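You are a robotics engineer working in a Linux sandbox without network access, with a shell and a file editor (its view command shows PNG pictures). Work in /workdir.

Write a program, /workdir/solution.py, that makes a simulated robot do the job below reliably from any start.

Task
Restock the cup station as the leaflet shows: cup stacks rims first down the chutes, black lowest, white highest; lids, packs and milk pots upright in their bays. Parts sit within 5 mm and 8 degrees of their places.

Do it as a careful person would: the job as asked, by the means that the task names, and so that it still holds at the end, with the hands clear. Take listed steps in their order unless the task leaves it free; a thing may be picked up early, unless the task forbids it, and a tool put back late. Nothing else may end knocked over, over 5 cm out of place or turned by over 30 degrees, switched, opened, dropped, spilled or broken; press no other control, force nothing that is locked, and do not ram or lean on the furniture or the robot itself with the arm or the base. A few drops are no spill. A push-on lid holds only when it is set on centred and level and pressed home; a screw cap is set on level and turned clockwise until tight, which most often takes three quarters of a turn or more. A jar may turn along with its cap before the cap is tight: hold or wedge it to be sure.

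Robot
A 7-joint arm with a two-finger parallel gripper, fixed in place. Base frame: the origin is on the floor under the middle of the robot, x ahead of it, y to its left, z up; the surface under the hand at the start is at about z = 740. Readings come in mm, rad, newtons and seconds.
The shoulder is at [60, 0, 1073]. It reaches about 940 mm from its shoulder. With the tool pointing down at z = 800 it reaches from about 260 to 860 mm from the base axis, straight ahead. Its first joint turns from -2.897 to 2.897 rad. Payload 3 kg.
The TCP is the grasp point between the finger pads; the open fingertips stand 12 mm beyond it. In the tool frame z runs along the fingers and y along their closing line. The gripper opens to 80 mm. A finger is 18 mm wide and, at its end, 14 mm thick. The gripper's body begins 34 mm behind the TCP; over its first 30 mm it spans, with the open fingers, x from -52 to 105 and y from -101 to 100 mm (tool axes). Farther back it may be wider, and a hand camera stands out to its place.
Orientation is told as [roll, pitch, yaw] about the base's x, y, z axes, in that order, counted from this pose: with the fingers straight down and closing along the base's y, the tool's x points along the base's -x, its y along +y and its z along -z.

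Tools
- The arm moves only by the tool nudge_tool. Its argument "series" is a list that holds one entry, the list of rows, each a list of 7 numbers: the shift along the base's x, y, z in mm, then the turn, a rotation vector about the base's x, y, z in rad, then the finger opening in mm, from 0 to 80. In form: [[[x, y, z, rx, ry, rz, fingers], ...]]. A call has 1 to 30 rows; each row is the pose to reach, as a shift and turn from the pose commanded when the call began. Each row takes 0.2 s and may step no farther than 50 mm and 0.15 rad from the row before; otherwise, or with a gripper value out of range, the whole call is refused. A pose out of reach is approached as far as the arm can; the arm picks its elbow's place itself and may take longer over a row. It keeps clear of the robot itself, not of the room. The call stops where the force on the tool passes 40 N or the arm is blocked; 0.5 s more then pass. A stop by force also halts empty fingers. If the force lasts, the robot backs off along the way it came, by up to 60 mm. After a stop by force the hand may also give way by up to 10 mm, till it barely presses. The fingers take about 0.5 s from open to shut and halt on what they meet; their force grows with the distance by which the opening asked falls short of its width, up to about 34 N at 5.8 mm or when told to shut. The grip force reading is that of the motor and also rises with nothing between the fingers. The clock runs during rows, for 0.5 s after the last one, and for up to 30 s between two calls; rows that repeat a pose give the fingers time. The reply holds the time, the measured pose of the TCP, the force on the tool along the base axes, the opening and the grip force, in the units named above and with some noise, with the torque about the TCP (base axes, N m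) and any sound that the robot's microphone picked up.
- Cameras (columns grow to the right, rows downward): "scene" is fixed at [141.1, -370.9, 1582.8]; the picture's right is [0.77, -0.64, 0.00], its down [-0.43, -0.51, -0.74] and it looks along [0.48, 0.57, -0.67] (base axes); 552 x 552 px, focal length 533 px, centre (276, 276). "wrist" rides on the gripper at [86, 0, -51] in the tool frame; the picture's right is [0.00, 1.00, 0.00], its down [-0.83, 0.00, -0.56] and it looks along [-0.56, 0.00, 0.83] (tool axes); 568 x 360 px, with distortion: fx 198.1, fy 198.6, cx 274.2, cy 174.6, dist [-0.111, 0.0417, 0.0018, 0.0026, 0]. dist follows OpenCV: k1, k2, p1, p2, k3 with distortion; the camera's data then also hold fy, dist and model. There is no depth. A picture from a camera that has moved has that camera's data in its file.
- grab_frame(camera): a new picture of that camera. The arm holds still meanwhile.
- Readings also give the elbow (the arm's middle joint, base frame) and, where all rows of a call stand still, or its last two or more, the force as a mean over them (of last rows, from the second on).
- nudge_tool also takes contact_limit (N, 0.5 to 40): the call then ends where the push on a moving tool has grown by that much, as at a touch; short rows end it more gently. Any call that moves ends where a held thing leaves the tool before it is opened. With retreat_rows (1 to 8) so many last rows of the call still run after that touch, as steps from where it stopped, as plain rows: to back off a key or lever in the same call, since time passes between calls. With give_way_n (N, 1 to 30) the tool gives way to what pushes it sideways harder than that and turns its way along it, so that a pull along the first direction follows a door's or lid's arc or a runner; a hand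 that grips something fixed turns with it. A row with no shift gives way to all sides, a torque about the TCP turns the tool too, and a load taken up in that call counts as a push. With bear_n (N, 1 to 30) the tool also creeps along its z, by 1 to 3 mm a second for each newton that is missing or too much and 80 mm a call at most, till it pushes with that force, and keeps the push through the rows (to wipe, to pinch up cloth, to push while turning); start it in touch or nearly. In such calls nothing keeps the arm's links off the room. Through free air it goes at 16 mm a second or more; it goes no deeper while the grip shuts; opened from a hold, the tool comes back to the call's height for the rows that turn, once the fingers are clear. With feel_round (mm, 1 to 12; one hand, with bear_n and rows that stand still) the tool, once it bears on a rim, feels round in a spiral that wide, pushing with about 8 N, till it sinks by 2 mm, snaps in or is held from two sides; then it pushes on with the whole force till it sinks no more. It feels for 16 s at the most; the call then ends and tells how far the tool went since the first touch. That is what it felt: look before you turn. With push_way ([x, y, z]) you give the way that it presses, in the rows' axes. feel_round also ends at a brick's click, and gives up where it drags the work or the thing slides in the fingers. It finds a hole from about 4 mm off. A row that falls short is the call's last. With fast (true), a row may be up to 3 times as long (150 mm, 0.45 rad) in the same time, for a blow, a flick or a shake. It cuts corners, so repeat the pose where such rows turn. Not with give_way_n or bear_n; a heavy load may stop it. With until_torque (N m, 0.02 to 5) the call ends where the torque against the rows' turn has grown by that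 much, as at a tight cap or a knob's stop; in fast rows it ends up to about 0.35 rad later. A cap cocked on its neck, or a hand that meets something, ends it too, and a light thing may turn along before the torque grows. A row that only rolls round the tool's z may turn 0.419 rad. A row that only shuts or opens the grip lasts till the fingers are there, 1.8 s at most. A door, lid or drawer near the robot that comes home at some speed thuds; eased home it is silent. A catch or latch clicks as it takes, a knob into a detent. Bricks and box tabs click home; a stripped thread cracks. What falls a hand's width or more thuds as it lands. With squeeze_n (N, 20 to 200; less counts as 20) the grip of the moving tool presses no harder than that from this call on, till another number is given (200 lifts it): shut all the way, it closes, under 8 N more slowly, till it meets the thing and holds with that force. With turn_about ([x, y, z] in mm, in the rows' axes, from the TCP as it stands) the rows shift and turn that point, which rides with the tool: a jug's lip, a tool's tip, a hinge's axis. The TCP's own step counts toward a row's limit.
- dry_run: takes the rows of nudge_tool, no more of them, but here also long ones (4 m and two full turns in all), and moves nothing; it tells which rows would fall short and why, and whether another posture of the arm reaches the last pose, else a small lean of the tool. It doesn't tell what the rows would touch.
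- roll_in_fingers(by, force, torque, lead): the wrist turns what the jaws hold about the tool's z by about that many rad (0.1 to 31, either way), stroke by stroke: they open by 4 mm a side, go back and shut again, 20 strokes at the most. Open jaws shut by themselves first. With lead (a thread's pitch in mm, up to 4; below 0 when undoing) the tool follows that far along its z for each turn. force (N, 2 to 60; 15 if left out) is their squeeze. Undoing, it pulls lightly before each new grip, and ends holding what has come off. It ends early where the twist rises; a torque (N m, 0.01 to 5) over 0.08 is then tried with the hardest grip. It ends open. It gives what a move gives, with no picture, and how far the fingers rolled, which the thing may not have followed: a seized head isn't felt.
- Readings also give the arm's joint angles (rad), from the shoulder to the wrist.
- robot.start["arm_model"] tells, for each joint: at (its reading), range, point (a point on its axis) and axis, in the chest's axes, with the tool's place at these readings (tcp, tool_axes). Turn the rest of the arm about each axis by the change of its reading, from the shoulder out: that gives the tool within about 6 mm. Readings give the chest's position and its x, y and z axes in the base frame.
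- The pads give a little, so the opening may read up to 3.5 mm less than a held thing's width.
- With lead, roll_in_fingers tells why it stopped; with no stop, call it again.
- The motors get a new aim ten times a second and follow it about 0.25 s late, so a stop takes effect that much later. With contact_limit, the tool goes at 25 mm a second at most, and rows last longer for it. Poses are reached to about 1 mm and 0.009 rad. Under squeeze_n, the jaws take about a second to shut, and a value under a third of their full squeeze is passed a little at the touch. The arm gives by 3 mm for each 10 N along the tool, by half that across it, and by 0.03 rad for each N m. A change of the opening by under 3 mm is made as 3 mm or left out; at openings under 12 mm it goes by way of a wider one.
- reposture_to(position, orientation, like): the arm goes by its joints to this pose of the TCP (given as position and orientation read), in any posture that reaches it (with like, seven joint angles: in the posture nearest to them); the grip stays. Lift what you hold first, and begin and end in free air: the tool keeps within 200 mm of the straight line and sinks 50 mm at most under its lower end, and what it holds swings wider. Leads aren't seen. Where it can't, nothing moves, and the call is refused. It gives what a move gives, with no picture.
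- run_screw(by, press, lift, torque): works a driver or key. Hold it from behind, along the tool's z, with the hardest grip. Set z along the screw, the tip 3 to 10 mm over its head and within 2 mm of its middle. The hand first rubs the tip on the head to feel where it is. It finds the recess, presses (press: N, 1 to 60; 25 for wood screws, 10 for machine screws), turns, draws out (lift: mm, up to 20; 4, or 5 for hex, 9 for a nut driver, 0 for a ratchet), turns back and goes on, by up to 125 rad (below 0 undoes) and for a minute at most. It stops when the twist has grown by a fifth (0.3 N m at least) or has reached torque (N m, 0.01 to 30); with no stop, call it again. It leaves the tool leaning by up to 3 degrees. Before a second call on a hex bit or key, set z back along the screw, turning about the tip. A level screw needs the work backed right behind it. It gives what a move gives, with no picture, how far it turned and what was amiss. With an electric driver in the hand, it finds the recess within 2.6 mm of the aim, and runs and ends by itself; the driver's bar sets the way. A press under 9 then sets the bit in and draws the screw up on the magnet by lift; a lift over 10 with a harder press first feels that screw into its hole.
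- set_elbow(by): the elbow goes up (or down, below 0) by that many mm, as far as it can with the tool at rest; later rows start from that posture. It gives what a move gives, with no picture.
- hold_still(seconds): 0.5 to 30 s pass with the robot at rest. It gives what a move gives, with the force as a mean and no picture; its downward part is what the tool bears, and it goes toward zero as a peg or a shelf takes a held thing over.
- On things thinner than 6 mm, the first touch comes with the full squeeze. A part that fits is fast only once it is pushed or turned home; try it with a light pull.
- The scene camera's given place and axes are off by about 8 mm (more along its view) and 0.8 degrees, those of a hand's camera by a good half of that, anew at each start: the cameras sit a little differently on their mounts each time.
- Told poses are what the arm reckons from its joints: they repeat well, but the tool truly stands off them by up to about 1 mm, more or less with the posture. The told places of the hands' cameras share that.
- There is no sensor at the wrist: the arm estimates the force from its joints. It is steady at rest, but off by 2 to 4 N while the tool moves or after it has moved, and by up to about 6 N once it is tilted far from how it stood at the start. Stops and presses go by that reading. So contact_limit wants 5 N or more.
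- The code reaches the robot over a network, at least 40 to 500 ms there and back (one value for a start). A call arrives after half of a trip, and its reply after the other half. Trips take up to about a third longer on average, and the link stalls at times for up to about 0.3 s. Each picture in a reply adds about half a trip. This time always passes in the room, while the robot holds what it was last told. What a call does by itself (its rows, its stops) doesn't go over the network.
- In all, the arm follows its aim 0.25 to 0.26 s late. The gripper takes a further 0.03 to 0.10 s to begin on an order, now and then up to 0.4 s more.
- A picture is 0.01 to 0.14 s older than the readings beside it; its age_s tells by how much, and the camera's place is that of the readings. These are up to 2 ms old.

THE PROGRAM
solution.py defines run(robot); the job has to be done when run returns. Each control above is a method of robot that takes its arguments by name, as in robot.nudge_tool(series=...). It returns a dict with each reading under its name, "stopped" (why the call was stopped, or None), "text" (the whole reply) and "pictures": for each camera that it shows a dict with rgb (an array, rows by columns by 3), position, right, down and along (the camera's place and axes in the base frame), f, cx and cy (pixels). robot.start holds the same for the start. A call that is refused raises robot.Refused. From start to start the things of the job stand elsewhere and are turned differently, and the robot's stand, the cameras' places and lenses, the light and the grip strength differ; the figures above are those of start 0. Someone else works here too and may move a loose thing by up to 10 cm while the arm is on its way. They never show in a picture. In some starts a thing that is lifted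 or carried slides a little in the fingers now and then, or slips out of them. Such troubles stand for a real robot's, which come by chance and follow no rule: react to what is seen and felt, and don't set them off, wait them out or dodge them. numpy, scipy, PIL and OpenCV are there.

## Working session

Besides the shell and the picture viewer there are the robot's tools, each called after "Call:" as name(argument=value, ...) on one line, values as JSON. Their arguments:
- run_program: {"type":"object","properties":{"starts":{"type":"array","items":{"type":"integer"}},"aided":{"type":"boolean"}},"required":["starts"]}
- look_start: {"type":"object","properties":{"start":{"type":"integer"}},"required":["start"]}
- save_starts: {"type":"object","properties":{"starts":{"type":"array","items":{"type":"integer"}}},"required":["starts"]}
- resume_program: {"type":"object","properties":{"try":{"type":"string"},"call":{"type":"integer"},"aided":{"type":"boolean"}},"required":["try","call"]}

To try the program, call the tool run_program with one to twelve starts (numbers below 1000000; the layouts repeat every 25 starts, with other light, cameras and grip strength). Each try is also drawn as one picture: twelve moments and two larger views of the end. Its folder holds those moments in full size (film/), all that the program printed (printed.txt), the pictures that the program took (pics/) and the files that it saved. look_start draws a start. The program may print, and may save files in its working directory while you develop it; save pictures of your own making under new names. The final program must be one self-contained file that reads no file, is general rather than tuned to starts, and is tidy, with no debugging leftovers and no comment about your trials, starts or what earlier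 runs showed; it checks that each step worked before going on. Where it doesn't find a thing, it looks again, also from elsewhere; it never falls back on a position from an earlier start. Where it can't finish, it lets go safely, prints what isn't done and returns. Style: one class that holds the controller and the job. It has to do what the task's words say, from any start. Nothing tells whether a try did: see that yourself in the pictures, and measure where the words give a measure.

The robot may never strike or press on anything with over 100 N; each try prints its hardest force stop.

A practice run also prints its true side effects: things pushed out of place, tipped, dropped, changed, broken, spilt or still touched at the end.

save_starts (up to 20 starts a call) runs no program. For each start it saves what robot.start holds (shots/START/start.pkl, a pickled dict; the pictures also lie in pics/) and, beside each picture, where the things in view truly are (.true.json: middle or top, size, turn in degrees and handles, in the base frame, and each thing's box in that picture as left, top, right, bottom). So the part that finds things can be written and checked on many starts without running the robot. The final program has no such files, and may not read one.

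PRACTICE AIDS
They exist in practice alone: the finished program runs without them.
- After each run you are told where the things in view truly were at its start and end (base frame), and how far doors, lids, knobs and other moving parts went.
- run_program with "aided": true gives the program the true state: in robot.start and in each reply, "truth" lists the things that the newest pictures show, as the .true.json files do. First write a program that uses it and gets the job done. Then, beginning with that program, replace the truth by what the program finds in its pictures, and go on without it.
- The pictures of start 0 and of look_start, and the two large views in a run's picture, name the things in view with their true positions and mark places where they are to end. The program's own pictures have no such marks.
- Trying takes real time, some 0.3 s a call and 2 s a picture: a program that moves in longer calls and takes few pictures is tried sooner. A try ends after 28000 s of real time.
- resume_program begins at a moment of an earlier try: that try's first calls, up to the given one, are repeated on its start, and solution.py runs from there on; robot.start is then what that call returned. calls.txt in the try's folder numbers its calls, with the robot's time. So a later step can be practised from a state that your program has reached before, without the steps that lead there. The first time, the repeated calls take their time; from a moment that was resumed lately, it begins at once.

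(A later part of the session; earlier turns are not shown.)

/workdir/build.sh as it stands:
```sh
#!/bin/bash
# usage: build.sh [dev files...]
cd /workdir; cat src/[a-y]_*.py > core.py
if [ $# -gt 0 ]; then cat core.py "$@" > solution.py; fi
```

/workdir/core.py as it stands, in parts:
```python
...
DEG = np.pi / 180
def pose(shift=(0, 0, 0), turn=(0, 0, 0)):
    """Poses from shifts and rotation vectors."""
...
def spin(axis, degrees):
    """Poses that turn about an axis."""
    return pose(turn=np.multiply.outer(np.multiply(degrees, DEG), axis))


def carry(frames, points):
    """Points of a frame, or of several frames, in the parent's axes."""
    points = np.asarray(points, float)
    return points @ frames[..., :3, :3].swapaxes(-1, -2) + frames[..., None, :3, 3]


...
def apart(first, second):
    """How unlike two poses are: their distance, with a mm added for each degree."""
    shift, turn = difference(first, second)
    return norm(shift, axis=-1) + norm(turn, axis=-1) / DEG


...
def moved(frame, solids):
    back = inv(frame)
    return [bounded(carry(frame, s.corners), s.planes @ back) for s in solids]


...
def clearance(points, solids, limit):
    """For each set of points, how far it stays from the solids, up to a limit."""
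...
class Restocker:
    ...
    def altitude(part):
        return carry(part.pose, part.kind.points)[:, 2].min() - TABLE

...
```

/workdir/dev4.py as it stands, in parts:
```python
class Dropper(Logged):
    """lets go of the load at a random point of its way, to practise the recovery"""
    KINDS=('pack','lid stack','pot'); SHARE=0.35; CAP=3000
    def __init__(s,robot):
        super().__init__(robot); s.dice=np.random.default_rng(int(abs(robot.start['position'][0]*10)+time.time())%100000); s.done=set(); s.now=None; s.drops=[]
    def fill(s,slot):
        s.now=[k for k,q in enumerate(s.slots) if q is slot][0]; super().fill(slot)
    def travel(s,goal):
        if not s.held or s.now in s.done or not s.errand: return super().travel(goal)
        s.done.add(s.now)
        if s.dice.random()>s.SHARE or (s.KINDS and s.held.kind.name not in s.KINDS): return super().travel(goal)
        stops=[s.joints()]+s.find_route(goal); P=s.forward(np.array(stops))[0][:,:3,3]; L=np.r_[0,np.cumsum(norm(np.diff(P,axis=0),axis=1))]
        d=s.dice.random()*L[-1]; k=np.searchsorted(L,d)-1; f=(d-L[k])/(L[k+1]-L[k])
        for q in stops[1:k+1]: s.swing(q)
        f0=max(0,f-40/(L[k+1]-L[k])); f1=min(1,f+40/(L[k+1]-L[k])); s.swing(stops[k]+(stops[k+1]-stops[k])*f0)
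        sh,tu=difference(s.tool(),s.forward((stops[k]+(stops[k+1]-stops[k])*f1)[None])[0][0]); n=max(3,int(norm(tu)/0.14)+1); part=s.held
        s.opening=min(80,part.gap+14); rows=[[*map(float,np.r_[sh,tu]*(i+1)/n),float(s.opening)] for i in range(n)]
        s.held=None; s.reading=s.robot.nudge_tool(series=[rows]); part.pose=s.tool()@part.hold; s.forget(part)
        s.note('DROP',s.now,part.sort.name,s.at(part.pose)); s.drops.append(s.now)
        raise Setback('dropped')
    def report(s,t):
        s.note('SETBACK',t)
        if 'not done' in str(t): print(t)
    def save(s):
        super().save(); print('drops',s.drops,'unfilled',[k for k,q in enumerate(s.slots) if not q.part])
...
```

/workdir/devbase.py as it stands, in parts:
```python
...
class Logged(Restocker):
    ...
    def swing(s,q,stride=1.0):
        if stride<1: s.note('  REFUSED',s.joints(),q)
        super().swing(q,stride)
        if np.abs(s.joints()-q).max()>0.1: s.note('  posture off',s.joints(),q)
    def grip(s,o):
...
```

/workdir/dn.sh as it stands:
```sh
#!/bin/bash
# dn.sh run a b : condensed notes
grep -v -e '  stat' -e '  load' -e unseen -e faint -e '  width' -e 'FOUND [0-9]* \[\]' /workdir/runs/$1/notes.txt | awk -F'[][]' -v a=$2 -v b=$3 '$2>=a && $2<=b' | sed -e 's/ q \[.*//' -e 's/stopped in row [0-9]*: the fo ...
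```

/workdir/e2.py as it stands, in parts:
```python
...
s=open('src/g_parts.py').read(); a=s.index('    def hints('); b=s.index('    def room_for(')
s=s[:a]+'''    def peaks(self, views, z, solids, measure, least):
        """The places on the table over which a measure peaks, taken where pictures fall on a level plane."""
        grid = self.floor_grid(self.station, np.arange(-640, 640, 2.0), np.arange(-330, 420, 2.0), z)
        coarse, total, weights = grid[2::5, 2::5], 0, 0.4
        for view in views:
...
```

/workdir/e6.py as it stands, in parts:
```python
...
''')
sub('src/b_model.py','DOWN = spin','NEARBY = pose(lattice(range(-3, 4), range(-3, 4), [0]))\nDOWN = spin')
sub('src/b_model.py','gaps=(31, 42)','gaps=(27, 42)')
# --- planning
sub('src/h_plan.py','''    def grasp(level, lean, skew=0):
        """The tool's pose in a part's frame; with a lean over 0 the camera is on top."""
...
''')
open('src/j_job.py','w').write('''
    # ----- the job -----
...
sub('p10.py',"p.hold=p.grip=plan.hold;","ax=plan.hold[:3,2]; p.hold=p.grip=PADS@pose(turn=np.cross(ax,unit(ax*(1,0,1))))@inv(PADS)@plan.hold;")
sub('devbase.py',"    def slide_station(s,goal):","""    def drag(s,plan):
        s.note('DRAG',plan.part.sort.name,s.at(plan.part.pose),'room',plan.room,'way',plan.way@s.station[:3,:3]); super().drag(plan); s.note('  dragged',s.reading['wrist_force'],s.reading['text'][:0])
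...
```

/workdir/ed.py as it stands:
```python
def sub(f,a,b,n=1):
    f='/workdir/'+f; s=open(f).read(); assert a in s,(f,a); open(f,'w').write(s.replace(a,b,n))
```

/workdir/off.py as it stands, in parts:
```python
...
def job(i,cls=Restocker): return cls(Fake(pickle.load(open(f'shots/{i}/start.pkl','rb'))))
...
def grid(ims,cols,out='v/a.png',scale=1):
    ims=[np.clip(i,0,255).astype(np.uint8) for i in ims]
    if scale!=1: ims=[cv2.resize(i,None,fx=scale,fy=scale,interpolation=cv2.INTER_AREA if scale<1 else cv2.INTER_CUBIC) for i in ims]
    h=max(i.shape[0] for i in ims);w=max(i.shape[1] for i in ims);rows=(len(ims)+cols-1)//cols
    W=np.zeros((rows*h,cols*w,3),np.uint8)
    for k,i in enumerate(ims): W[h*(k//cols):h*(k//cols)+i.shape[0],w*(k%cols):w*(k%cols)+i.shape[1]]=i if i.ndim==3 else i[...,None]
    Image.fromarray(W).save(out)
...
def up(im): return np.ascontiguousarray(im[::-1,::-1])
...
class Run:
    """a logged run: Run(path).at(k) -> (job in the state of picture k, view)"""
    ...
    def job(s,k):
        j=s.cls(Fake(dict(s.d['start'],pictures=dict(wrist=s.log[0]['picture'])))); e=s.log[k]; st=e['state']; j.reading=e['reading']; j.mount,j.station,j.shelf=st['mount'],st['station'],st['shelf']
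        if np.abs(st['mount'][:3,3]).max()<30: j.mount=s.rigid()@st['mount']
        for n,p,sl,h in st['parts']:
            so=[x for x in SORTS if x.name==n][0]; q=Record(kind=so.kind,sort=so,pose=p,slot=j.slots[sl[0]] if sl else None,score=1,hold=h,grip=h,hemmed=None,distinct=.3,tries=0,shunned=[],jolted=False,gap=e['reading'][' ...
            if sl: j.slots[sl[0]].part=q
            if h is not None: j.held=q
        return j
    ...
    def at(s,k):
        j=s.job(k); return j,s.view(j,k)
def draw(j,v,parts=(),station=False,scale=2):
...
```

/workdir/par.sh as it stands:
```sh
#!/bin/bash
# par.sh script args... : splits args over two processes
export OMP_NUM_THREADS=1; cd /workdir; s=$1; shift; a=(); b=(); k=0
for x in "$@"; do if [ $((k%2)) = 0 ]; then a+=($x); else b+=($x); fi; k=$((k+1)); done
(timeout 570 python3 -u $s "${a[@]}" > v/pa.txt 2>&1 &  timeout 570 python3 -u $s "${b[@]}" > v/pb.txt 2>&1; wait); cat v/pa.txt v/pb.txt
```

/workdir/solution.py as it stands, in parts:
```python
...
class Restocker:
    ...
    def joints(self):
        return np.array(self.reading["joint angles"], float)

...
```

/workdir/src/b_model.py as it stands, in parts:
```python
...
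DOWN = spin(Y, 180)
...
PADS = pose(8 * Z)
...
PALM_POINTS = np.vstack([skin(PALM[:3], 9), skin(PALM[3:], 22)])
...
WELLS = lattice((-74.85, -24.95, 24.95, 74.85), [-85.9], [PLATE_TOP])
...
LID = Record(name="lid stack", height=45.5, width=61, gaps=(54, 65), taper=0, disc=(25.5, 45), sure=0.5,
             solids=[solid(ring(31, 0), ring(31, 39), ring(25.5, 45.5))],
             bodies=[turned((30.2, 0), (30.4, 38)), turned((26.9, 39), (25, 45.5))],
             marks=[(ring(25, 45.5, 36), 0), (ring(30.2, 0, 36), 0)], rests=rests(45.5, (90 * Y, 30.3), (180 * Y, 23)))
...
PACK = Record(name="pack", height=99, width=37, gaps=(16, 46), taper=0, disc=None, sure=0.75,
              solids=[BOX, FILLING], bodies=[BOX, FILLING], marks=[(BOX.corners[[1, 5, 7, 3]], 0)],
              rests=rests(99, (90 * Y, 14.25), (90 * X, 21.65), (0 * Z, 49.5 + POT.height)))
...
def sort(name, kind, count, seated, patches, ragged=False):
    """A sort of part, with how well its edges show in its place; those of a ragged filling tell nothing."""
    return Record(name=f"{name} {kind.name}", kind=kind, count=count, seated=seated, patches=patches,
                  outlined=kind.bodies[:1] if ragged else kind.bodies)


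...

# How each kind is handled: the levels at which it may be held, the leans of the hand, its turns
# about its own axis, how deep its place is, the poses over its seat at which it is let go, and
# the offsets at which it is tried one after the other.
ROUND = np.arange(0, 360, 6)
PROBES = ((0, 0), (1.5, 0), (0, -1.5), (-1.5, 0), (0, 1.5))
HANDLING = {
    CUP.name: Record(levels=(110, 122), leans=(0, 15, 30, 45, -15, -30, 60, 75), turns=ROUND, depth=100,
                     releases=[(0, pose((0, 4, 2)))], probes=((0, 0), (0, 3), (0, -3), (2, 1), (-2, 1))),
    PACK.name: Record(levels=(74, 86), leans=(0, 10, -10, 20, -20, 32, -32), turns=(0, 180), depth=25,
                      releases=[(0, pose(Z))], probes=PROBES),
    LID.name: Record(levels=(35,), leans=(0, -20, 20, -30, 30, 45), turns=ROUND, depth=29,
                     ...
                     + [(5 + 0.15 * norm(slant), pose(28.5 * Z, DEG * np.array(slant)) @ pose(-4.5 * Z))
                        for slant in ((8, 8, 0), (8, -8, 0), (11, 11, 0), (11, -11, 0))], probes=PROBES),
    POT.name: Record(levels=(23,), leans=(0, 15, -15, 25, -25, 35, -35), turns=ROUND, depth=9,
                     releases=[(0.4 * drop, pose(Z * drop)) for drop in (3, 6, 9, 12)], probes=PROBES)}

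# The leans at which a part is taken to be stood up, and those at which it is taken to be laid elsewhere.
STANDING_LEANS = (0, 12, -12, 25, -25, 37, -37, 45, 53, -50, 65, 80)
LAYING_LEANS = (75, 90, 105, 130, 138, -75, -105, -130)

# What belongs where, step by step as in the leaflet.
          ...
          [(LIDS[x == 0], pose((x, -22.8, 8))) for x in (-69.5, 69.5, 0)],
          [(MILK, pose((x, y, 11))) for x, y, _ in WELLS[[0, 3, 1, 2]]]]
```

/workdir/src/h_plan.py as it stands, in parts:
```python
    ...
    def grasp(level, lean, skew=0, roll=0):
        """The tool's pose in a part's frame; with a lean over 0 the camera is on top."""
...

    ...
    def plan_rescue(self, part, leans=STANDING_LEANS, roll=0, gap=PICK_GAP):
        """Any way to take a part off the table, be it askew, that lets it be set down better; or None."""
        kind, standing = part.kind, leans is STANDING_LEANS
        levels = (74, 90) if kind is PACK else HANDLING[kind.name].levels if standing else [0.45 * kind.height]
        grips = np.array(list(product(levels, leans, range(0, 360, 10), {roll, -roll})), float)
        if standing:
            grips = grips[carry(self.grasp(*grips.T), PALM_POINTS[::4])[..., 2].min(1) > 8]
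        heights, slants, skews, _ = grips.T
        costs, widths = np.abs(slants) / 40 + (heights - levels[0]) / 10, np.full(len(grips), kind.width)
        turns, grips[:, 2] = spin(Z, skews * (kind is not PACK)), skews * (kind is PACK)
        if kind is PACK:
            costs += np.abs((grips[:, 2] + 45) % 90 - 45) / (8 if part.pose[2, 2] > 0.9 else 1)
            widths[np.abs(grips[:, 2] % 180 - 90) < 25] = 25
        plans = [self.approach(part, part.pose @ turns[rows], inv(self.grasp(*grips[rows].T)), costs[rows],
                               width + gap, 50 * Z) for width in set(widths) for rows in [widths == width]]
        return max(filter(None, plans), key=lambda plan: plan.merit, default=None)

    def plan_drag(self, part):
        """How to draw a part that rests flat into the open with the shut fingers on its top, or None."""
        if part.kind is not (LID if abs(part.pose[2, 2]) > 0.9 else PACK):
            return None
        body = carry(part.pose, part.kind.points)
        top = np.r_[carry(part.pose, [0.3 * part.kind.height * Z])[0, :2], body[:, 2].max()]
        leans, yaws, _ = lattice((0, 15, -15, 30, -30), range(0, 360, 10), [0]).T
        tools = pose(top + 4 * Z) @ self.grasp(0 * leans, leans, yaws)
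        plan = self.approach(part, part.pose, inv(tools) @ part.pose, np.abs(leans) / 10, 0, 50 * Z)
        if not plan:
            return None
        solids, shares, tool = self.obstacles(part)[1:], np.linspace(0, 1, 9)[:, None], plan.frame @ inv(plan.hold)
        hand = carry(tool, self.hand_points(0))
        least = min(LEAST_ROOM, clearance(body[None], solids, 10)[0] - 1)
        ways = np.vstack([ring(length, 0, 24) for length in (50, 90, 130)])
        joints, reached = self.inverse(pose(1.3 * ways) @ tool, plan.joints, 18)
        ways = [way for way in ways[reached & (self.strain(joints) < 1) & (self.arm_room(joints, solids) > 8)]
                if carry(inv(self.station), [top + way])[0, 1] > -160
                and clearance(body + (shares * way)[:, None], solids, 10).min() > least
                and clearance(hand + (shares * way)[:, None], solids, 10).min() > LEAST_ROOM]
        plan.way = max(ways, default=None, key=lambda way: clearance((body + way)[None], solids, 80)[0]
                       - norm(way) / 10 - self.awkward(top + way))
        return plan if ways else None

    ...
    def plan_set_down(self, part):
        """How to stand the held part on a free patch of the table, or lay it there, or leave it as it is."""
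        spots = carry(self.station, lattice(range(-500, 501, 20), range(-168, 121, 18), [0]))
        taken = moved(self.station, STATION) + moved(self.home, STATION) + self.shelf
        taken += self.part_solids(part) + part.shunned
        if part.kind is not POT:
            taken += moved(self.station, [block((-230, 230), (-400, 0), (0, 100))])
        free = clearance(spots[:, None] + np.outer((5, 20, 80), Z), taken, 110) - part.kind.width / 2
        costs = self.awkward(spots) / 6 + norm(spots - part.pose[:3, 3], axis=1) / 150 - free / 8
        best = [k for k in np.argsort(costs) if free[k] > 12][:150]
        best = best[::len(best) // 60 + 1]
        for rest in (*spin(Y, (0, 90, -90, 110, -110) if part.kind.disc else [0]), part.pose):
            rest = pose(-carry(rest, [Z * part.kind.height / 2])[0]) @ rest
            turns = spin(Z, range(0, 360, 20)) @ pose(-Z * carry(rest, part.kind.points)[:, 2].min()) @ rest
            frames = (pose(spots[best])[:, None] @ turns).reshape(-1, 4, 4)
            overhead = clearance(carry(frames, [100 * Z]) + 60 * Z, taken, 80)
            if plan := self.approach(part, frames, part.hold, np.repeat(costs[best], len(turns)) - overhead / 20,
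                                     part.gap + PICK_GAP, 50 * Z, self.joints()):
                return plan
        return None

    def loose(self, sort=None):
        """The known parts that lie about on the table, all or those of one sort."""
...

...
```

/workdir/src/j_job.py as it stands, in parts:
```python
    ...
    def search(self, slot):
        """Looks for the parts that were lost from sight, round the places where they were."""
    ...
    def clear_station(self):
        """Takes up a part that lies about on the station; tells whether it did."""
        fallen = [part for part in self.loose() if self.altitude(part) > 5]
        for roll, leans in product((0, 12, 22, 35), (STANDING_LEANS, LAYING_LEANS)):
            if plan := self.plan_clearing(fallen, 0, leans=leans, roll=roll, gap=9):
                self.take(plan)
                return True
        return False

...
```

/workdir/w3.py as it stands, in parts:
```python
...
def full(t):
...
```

View /workdir/v/a.png

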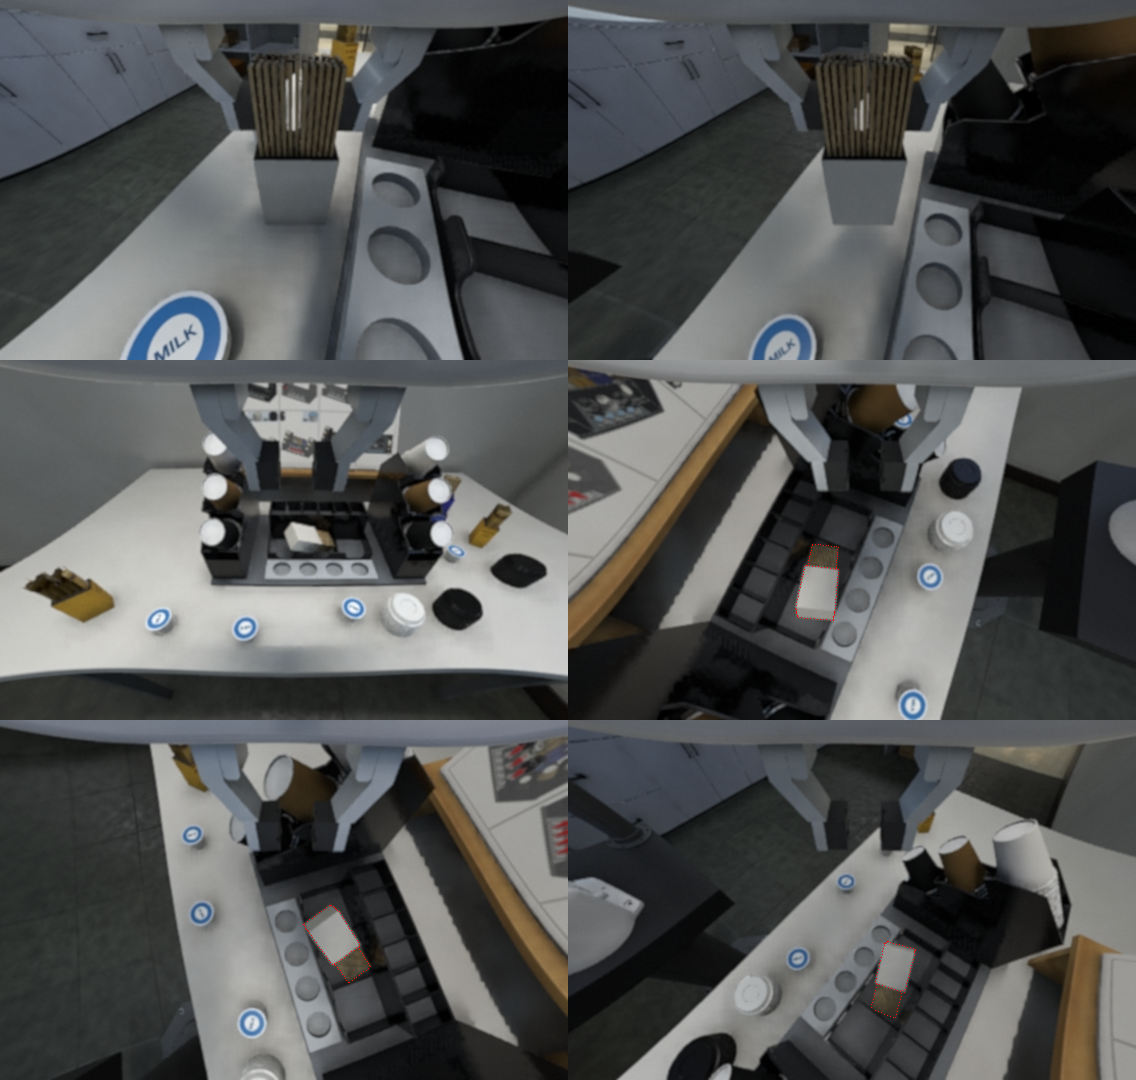

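```bash
cd /workdir; python - <<'E'
from ed import sub
sub('src/h_plan.py','''        levels = (74, 90) if kind is PACK else HANDLING[kind.name].levels if standing else [0.45 * kind.height]
        grips = np.array(list(product(levels, leans, range(0, 360, 10), {roll, -roll})), float)
        if standing:
            grips = grips[carry(self.grasp(*grips.T), PALM_POINTS[::4])[..., 2].min(1) > 8]
        heights, slants, skews, _ = grips.T
        costs, widths = np.abs(slants) / 40 + (heights - levels[0]) / 10, np.full(len(grips), kind.width)
        turns, grips[:, 2] = spin(Z, skews * (kind is not PACK)), skews * (kind is PACK)
        if kind is PACK:
            costs += np.abs((grips[:, 2] + 45) % 90 - 45) / (8 if part.pose[2, 2] > 0.9 else 1)
            widths[np.abs(grips[:, 2] % 180 - 90) < 25] = 25
''','''        levels = HANDLING[kind.name].rescue_levels[not standing]
        grips = np.array(list(product(levels, leans, range(0, 360, 10), {roll, -roll})), float)
        palms = carry(self.grasp(*grips.T), PALM_POINTS[::4])
        grips = grips[(clearance(palms, kind.solids, 5) > 3) & ((palms[..., 2].min(1) > 8) | (not standing))]
        heights, slants, skews, _ = grips.T
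        costs, widths = np.abs(slants) / 40 + np.abs(heights - levels[0]) / 10, np.full(len(grips), kind.width)
        turns, grips[:, 2] = spin(Z, skews * (kind is not PACK)), skews * (kind is PACK)
        if kind is PACK:
            costs += np.abs((grips[:, 2] + 45) % 90 - 45) / (8 if part.pose[2, 2] > 0.9 else 1)
            widths = np.where(np.abs(grips[:, 2] % 180 - 90) < 25, 25, widths) + 6 * (heights < 65)
''')
sub('src/h_plan.py','''        if part.kind is not (LID if abs(part.pose[2, 2]) > 0.9 else PACK):
            return None''','''        if part.kind is not (LID if abs(part.pose[2, 2]) > 0.9 else PACK) or self.altitude(part) > 5:
            return None''')
sub('src/h_plan.py','''        for rest in (*spin(Y, (0, 90, -90, 110, -110) if part.kind.disc else [0]), part.pose):
''','''        others = spin(Y, (110, -110)) if part.kind.disc else spin(X, (90, -90))
        for rest in (*spin(Y, (0, 90, -90)), *others, part.pose):
''')
sub('src/b_model.py','''# How each kind is handled: the levels at which it may be held, the leans of the hand, its turns
# about its own axis, how deep its place is, the poses over its seat at which it is let go, and
# the offsets at which it is tried one after the other.
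''','''# How each kind is handled: the levels at which it may be held, the leans of the hand, its turns
# about its own axis, how deep its place is, the poses over its seat at which it is let go, the
# offsets at which it is tried one after the other, and the levels for standing it up or laying it down.
''')
sub('src/b_model.py','''probes=((0, 0), (0, 3), (0, -3), (2, 1), (-2, 1))),''','''probes=((0, 0), (0, 3), (0, -3), (2, 1), (-2, 1)),
                     rescue_levels=((110, 122), (61, 25))),''')
sub('src/b_model.py','''releases=[(0, pose(Z))], probes=PROBES),''','''releases=[(0, pose(Z))], probes=PROBES, rescue_levels=((74, 90), (45, 15, 74))),''')
sub('src/b_model.py','''(11, -11, 0))], probes=PROBES),''','''(11, -11, 0))],
                     probes=PROBES, rescue_levels=((35,), (20, 10))),''')
sub('src/b_model.py','''for drop in (3, 6, 9, 12)], probes=PROBES)}''','''for drop in (3, 6, 9, 12)], probes=PROBES,
                     rescue_levels=((23,), (12,)))}''')
sub('src/b_model.py','''# The leans at which a part is taken to be stood up, and those at which it is taken to be laid elsewhere.
''','''# The leans at which a part is taken to be stood up, to be laid down, and just to be moved.
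''')
sub('src/b_model.py','''LAYING_LEANS = (75, 90, 105, 130, 138, -75, -105, -130)
''','''LAYING_LEANS = (75, 90, 105, 118, 130, 138, -75, -105, -130)
MOVING_LEANS = (150, 165, 180, -150, -165)
''')
sub('src/j_job.py','(STANDING_LEANS, LAYING_LEANS))','(STANDING_LEANS, LAYING_LEANS, MOVING_LEANS))')
sub('src/b_model.py','''for x, y, _ in WELLS[[0, 3, 1, 2]]]]
''','''for x, y, _ in WELLS[[0, 3, 1, 2]]]]

''')
E
./build.sh; cat > x6.py <<'E'
from off import *
import re
class J(Restocker):
    def take(s,plan): s.plan=plan
# planner on every part that was found resting on the station
for name in sys.argv[1:]:
    r=Run(name,J); seen=[]
    for line in open(f'runs/{name}/notes.txt'):
        m=re.match(r'\[(\d+)\] FOUND \d+ \[\(',line)
        if not m: continue
        k=int(m.group(1))
        if k>=len(r.log): continue
        j=r.job(k); j.home=r.log[k]['state']['home']; j.held=None
        for p in j.loose():
            if j.altitude(p)>5 and all(apart(p.pose,o)>25 for o in seen):
                seen.append(p.pose); t=time.time(); jj=copy(j); jj.parts=[q for q in j.parts if q is p or j.altitude(q)<=5 or q.slot]; jj.plan=None; jj.clear_station(); pl=jj.plan; txt='NONE'
                if pl:
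                    g=inv(pl.hold)@PADS@inv(DOWN); a=Rotation.from_matrix(g[:3,:3]).as_euler('ZYX',degrees=True); p.hold=pl.hold; p.gap=p.kind.width; jj.held=p
                    jj.reading=dict(jj.reading,**{'joint angles':pl.joints}); sd=jj.plan_set_down(p)
                    txt=f'room {pl.room:.1f} level {g[2,3]:.0f} axis {np.arccos(g[2,2])/DEG:.0f} set down {sd and round(sd.frame[2,2],1)}'
                print(name,k,p.sort.name,carry(inv(j.station),[p.pose[:3,3]])[0].round(),p.pose[2,2].round(1),txt,f'{time.time()-t:.0f}s')
E
./par.sh x6.py 021_start104 $(grep -l HUNT runs/01[5-9]*/notes.txt runs/020*/notes.txt | cut -d/ -f2)
```

```text
021_start104 94 stirrer pack [-58. -46.  70.] -0.5 room 10.3 level 15 axis 105 set down 0.0 0s
021_start104 135 stirrer pack [-60. -36.  68.] -0.4 room 4.6 level 15 axis 105 set down 0.0 0s
<sys>:0: UserWarning: Gimbal lock detected. Setting third angle to zero since it is not possible to uniquely determine all angles.
021_start104 169 stirrer pack [-58. -30.  70.] -0.5 room 2.4 level 15 axis 90 set down -0.5 0s
020_start59 448 coffee pack [ 97. -43.  35.] 1.0 room 10.1 level 90 axis 37 set down 1.0 0s
020_start59 589 milk pot [ 42. -83.  49.] -1.0 room 2.3 level 12 axis 154 set down -0.3 0s
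020_start52 160 milk pot [-83. 124.  84.] 0.8 room 2.3 level 23 axis 33 set down 0.8 1s
020_start52 287 sugar pack [ 15. -56.  54.] -0.2 room 9.4 level 74 axis 80 set down 1.0 0s
020_start52 372 milk pot [115.  57. 108.] -0.0 NONE 0s
020_start56 130 stirrer pack [  75. -165.    6.] 1.0 room 12.0 level 74 axis 25 set down 1.0 1s
020_start56 194 stirrer pack [-45.  39.  63.] 1.0 room 12.0 level 74 axis 12 set down 1.0 1s
020_start56 212 stirrer pack [-40.  30.  88.] 0.8 room 12.0 level 90 axis 0 set down 1.0 0s
020_start56 315 milk pot [-59.  86.  95.] -0.3 room 11.0 level 12 axis 105 set down 0.0 0s
```

```bash
cd /workdir; grep -n 'passed its limit' runs/021_start1*/notes.txt | cut -c1-200; grep -v -e 'posture' runs/021_start106/notes.txt | awk -F'[][]' '$2>=39 && $2<=52' | cut -c1-140;  ./dn.sh 021_start110 54 72 | grep -v posture; ./dn.sh 021_start106 128 150 | grep -v posture
```

```text
runs/021_start106/notes.txt:129:[122]   STOP stopped in row 1: the force on the tool passed its limit at 40 N (the  [3.6, 1.1, 3.2] [260. 262.  81.]
runs/021_start110/notes.txt:55:[58]   STOP stopped in row 12: the force on the tool passed its limit at 40 N (the [0.2, -1.2, -1.3] [-40.  38.  74.]
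[40]   load 0.47 [-0.4 -0.1 -0.5 -0.  -0.5  0. ] 43.3
[40] PUT [3] room 12.0 q [ 0.3 -0.4 -0.   2.6 -0.   0.9 -0.5]
[41]   load 0.71 [ 1.7  0.3 -0.7  0.   0.3 -0. ] 43.3
[41]   stat 0.91 [ 0.1 -0.2  0.9  0. ]
[42]   load 0.73 [ 1.6  0.4 -0.6  0.   0.4 -0. ] 43.3
[42]   stat 0.97 [ 0.4 -0.   0.9  0.1]
[43] TAKE brown cup stack [-356.  104.    0.] room 12.0 level 110.0 skew/lean/roll [ 0. 30.  0.] q [ 1.2  0.8 -0.   0.9  0.4  1.8  0.8]
[45] SETBACK the fingers met something on the way to the brown cup stack
[48] FOUND 19 [('brown cup stack', [-358.0, 106.0, 0.0], 0.68, 1.0)]
[48] TAKE brown cup stack [-358.  106.    0.] room 12.0 level 110.0 skew/lean/roll [ 0. 30.  0.] q [ 1.4  0.6 -0.   1.3 -0.5  1.3 -1.4]
[50]   width 42.2
[52]   load 0.53 [-0.8  0.2 -0.4  0.  -0.1 -0. ] 42.2
[52] PUT [4] room 12.0 q [ 0.4 -0.3  0.   2.7  0.   0.5 -0.6]
[54] PUT [5] room 12.0
[57] SLIDE [-100. -0. 0. 0. 0. 0.]
[58] STOP stopped in row 12: the force on the tool passed its limit at 40 N (the [0.2, -1.2, -1.3] [-40. 38. 74.]
[58] ! the station does not slide all the way
[61] SLIDE [-100. -0. 0. 0. 0. 0.]
[62] slid [-0.2, -12.5, 0.3]
[65] RESCUE stirrer pack [263. 152. 0.] room 11.86 level 90.0 slr [-100. 0. 0.]
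[69] SET DOWN
[71] at [-340. -167. -2.]
[129] FOUND 19 [('sugar pack', [341, 119, 0], 0.96, 1.0)]
[129] TAKE sugar pack [341. 119. 0.] room 12.0 level 74.0 slr [0. 0. 0.]
[133] PUT [11] room 10.0
[135] STOP touch [1.2, 0.3, 4.4] [ 16. 38. 159.]
[135] ! the sugar pack met something on its way down
[135] PUT [11] room 10.0
[137] STOP touch [0.1, -1, 2.4] [ 15. 37. 159.]
[137] ! the sugar pack met something on its way down
[137] PUT [11] room 10.0
[139] STOP touch [-1.6, -1.4, 2.6] [ 18. 36. 159.]
[139] ! the sugar pack met something on its way down
[139] PUT [11] room 10.0
[141] STOP touch [0.1, 1.3, 2.4] [ 20. 37. 160.]
[141] ! the sugar pack met something on its way down
[141] PUT [11] room 10.0
[144] TAKE black lid [ 288. -171. 0.] room 12.0 level 35.0 slr [ 0. -20. 0.]
[148] PUT [12] room 6.84
```

```bash
cd /workdir; grep -v -e 'posture' runs/021_start106/notes.txt | awk -F'[][]' '$2>=104 && $2<=128' | cut -c1-130; python - <<'E'
from off import *
r=Run('021_start106'); ims=[]
for k in (120,121,122,133,134,138):
    j,v=r.at(k); ims.append(up(draw(j,v,[p for p in j.parts if p is j.held or (k<125 and 'sugar' in p.sort.name)],scale=1)))
grid(ims,2)
E
grep -c 'pack met something' runs/021*/notes.txt runs/019*/notes.txt runs/018*/notes.txt | tr '\n' ' '; grep -B4 'pack met something' runs/021*/notes.txt runs/019*/notes.txt | grep -o 'PUT \[[0-9]*\]' | sort | uniq -c
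```

```text
[105]   load 0.12 [-0.1  0.1 -0.1 -0.  -0.1 -0. ] 20.4
[105] SET DOWN
[106]   load 0.29 [ 1.6  0.5 -7.3  0.  -0.5 -0. ] 20.4
[107]   load 0.56 [ 7.   0.9 -7.4 -0.   0.4 -0. ] 20.4
[107] SETBACK the sugar pack has slid in the fingers
[107] SET DOWN
[108]   load 0.38 [ 7.   1.  -7.3 -0.   0.5 -0. ] 20.4
[109]   load 0.48 [ 6.9  1.  -7.4 -0.   0.4 -0. ] 20.4
[109]   STOP stopped in row 11: the force on the tool changed by as much as was ask [4.1, 1.4, 4.8] [336. 122.  80.]
[109]   at [340. 120.   1.]
[112] FOUND 19 [('sugar pack', [330.0, 124.0, 0.0], 1.0, 1.0)]
[112] TAKE sugar pack [330. 124.   0.] room 12.0 level 74.0 skew/lean/roll [0. 0. 0.] q [ 0.3  0.7 -0.   1.3 -0.   1.1 -0.2]
[114]   width 35.1
[116]   load 0.96 [-0.6  0.1  0.  -0.   0.1  0. ] 35.1
[116] PUT [10] room 10.0 q [ 0.8  0.1 -0.   2.1 -0.   1.  -1.6]
[117]   load 0.76 [-0.6  0.2 -0.1  0.   0.6 -0. ] 35.1
[117]   stat 0.77 [-0.2  0.2  0.6  0.2]
[118]   load 0.64 [-0.6  0.3 -0.1 -0.   0.6  0. ] 35.1
[118]   stat 0.69 [0.1 0.4 0.6 0. ]
[119]   unseen sugar pack [-17.  36.  52.] 0.45 0.92
[120] RESCUE sugar pack [257. 264.   0.] room 10.32 level 74.0 skew/lean/roll [ 10. -12. -22.] q [ 0.4  1.1  0.   0.6  0.4  1.2 -2
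[122]   STOP stopped in row 1: the force on the tool passed its limit at 40 N (the  [3.6, 1.1, 3.2] [260. 262.  81.]
[122]   width 42.5
[124]   load 0.48 [-0.1  0.1 -2.6 20.5  0.2 -4.7] 35.1
[124] SET DOWN
[125]   load 0.7 [-0.1  0.1 -2.6 20.5  0.2 -4.7] 35.1
[126]   load 0.67 [-0.1  0.1 -2.7 20.5  0.2 -4.7] 35.1
[126]   STOP stopped in row 12: the force on the tool changed by as much as was ask [1.2, 0.0, 2.2] [342. 121.  79.]
[126]   at [340. 120.  -0.]
runs/021_start100/notes.txt:1 runs/021_start101/notes.txt:0 runs/021_start102/notes.txt:0 runs/021_start103/notes.txt:0 runs/021_start104/notes.txt:0 runs/021_start105/notes.txt:0 runs/021_start106/notes.txt:5 runs/021_start107/notes.txt:3 runs/021_start108/notes.txt:0 runs/021_start109/notes.txt:0 runs/021_start110/notes.txt:1 runs/021_start111/notes.txt:1 runs/019_start43/notes.txt:0 runs/019_start44/notes.txt:0 runs/019_start45/notes.txt:6 runs/019_start46/notes.txt:0 runs/019_start49/notes.txt:0 runs/019_start51/notes.txt:1 runs/019_start55/notes.txt:3 runs/019_start58/notes.txt:0 runs/018_start25/notes.txt:3 runs/018_start35/notes.txt:1 runs/018_start37/notes.txt:0 runs/018_start39/notes.txt:2 runs/018_start41/notes.txt:6 runs/018_start42/notes.txt:2 
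```

View /workdir/v/a.png

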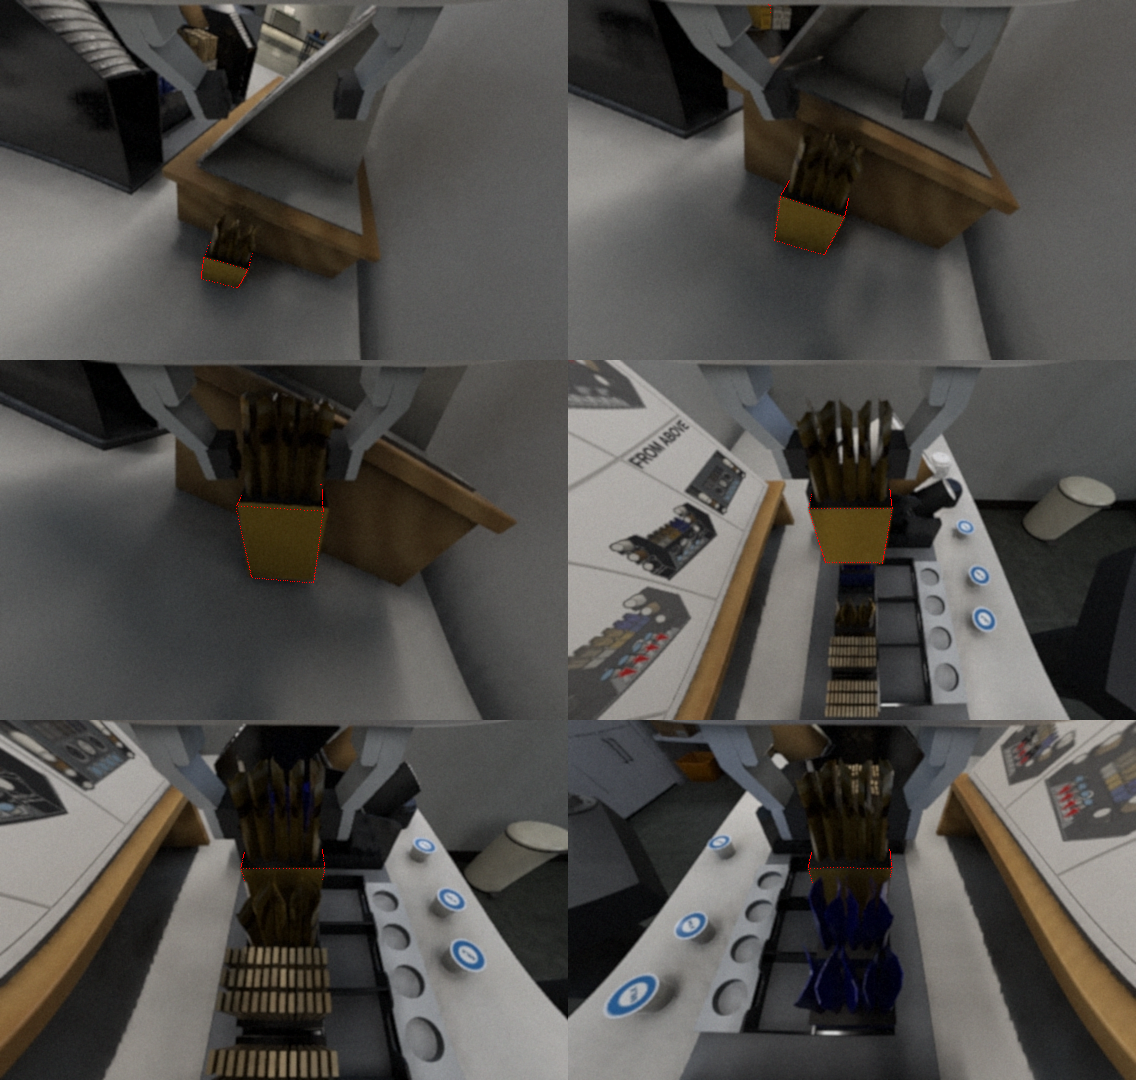

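```bash
cd /workdir; cat > x7.py <<'E'
import re,glob
from collections import Counter
tot=Counter(); bad=Counter()
for f in sorted(glob.glob('runs/021*/notes.txt')+glob.glob('runs/020*/notes.txt')):
    L=[l.rstrip() for l in open(f) if 'posture' not in l]; seq=[]; last=None
    for i,l in enumerate(L):
        m=re.search(r'PUT \[(\d+)\]',l)
        if m:
            s=int(m.group(1)); j=i+1
            while j<len(L) and not re.search('PUT|TAKE|RESCUE|SET DOWN|FOUND',L[j]): j+=1
            blk=L[i:j]; hit=any('met something on its way down' in x for x in blk)
            if s!=last: tot[s]+=1; bad[s]+=hit
            last=s
            if hit and 6<=s<12:
                ld=[x for x in blk if ' load' in x][-1]; st=[x for x in blk if 'STOP' in x]; sa=[x for x in blk if ' stat' in x][-1]
                print(f[5:17],s,re.sub(r' +',' ',ld.split('load')[1]),'|',re.sub(r' +',' ',sa.split('stat')[1]),'|',re.sub(r' +',' ',st[-1][st[-1].index('[',8):]) if st else '', 'q7',l.split()[-1])
print({s:f'{bad[s]}/{tot[s]}' for s in sorted(tot)})
E
python x7.py
```

```text
020_start54/ 11  0.56 [-1.1 0.8 1.6 -0. 0.4 0. ] 35.1 |  0.71 [-0.3 -0.3 0.2 0. ] | [-0.6, -0.5, 0.8] [ 18. 37. 160.] q7 -1.2]
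021_start100 9  0.73 [-0.7 0.7 1.1 0. -0.3 -0. ] 35.3 |  0.61 [-0.2 -0.1 0.3 0. ] | [-0.1, 2.3, -1.8] [ 50. 37. 159.] q7 ]
021_start106 6  0.66 [ 0.1 0.2 -0. -0. 0.9 -0. ] 35.1 |  0.72 [-0.2 -0. 0.8 0.2] | [1.7, -0.3, 0.5] [-86. 36. 160.] q7 -1.6]
021_start106 11  0.47 [-0.6 0. -0.2 0. -0. 0. ] 35.1 |  0.69 [-0.3 0.9 0.4 -0.1] | [1.2, 0.3, 4.4] [ 16. 38. 159.] q7 1.5]
021_start106 11  0.43 [-0.6 0. -0.1 0. -0. -0. ] 35.1 |  0.71 [-0.8 0.5 0.4 -0.2] | [0.1, -1.0, 2.4] [ 15. 37. 159.] q7 1.5]
021_start106 11  0.5 [-0.6 0.2 -0.1 -0. -0.1 0. ] 35.1 |  0.7 [0. 0.3 0.6 0. ] | [-1.6, -1.4, 2.6] [ 18. 36. 159.] q7 -1.6]
021_start106 11  0.65 [-0.6 0.3 -0.1 0. -0.1 0. ] 35.1 |  0.72 [0.2 0.3 0.7 0. ] | [0.1, 1.3, 2.4] [ 20. 37. 160.] q7 -1.6]
021_start107 10  0.7 [-1.3 0.5 -0.1 0. 0.3 -0. ] 35.2 |  0.71 [ 0.4 0.2 0.7 -0.2] | [-2.2, -1.5, 1.6] [-15. 37. 160.] q7 ]
021_start107 10  0.67 [-1.3 0.5 -0.1 0. 0.3 0. ] 35.2 |  0.69 [-0.1 -0.2 0.9 -0.1] | [-2.3, -0.5, 1.0] [-15. 37. 160.] q7 ]
021_start107 11  0.72 [-0.1 0.3 -0.1 0. -0.3 -0. ] 35.2 |  0.7 [ 0.2 0.3 0.7 -0.1] | [-0.8, -0.6, 0.7] [ 18. 37. 160.] q7 -1.1]
021_start110 11  0.72 [-0.9 0.6 1.2 -0. -0.1 0. ] 35.1 |  0.73 [0.6 0.3 0.5 0. ] | [0.1, 1.1, 0.2] [ 20. 38. 160.] q7 -1.3]
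021_start111 6  0.76 [-0.5 0.6 0.1 -0. 0.6 -0. ] 35.1 |  0.76 [0.4 0.2 0.1 0.1] | [-0.1, -2.5, 1.1] [-84. 38. 159.] q7 -1.7]
{0: '0/16', 1: '0/16', 2: '0/16', 3: '0/16', 4: '0/16', 5: '0/16', 6: '2/16', 7: '0/15', 8: '0/16', 9: '1/16', 10: '1/16', 11: '4/15', 12: '0/14', 13: '1/15', 14: '3/16', 15: '0/15', 16: '0/15', 17: '0/15', 18: '0/13'}
```

```bash
cd /workdir; grep -h 'slipped out' runs/01[3-9]*/notes.txt runs/02*/notes.txt | sed -e 's/.*the \(.*\) slipped.*/\1/' | awk '{print $2}' | sort | uniq -c; grep -h 'left the tool' runs/01[6-9]*/notes.txt runs/02*/notes.txt | sed -e 's/.*\] \[/[/' | tr '\n' ' '; cat dev3.py | head -30
```

```text
      8 cup
      3 lid
     28 pack
      1 pot
[-276.  -70.  168.] [-339. -169.  202.] [320.  68. 130.] [187. 114. 344.] [500. -61. 147.] [ 500. -112.  131.] [ -38. -127.  320.] [-150. -169.   81.] [-283.  188.  179.] [275. -16. 171.] [279.  -5. 131.] [282. 200. 131.] [332. -10. 238.] [323.  10. 132.] [325. 264. 130.] [-357. -125.  168.] [-298. -123.  158.] [-195. -168.  176.] [-399. -163.  132.] [281.  -7. 131.] [126. 167. 147.] [326. -81. 182.] [483. -58. 132.] [-80. -56. 210.] [ -56. -166.  150.] [380. 102. 145.] [397. -22. 132.] [ 399. -147.  175.] 

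class Layer(Logged):
    force=None
    def plan_set_down(s,part):
        if s.force is None: return super().plan_set_down(part)
        spots = carry(s.station, lattice(range(-480, 481, 20), range(-150, 121, 18), [0]))
        taken = moved(s.station, STATION) + s.shelf + s.part_solids(part) + moved(s.station, [block((-230, 230), (-400, 0), (0, 100))])
        free = clearance(spots[:, None] + np.outer((5, 20, 80), Z), taken, 110) - part.kind.width / 2
        costs = np.abs(norm(spots - s.shoulder, axis=1) - 600) / 60 - free / 8
        best = [k for k in np.argsort(costs) if free[k] > 15][:90:3]
        turns=np.concatenate([spin(Z,range(0,360,20))@s.force@spin(Z,a) for a in (0,180)])
        for h in (0,12,25,40,55):
            frames=(pose(spots[best]+h*Z)[:,None]@turns).reshape(-1,4,4)
            if plan:=s.approach(part,frames,part.hold,np.repeat(costs[best],len(turns)),part.gap+PICK_GAP,50*Z,s.joints()): s.note('  lay h',h); return plan
    def lay(s,parts,level,leans,rest,skew=0):
        plans=[s.approach(p,p.pose@spin(Z,HANDLING[p.kind.name].turns),inv(s.grasp(level,l,skew)),np.zeros(len(HANDLING[p.kind.name].turns)),(25 if skew else p.kind.width)+PICK_GAP,50*Z) for p in parts for l in leans]
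        plan=max(filter(None,plans),key=lambda p:p.merit,default=None)
        if not plan: s.note('LAY no pick'); return []
        sort=plan.part.sort; others=[p for p in s.loose(sort) if p is not plan.part]
        try:
            s.take(plan); s.force=plan.part.kind.rests[rest]; s.set_down()
        except Setback as e: s.report(e)
        s.force=None; s.tidy(); s.note('LAID',sort.name,rest)
        return [p for p in s.loose(sort) if not any(p is o for o in others)]
    def tidy(s):
        for _ in range(6):
            try:
                s.withdraw()
                if s.lost: s.search(Record(sort=None))
```

```bash
cd /workdir; python - <<'E'
from ed import sub
sub('dev4.py',"KINDS=('pack','lid stack','pot'); SHARE=0.35; CAP=3000","SHARES={'pack':0.45,'cup stack':0.12,'lid stack':0.1,'pot':0.05}; CAP=2600")
sub('dev4.py',"if s.dice.random()>s.SHARE or (s.KINDS and s.held.kind.name not in s.KINDS)","if s.dice.random()>s.SHARES[s.held.kind.name]")
sub('dev4.py',"super().fill(slot)\n","super().fill(slot)\n        if not slot.part: raise RuntimeError(f'slot {s.now} unfilled')\n")
sub('devbase.py',"        if np.abs(s.joints()-q).max()>0.1:","        if np.abs(s.joints()-q).max()>0.35:")
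E
./build.sh devbase.py dev4.py; python -c "import ast;ast.parse(open('solution.py').read())"; timeout 500 python p10.py 12 2>&1 | tail -3
```

```text
12 81s 0 1 2 3 4 5 6 7 8 9 10 RESCUE suP[388,258] r12 lv74 sk-10 le-50 ro0 ->suP[480,-168] r12 11 12 13 14 15 16 17 18
```

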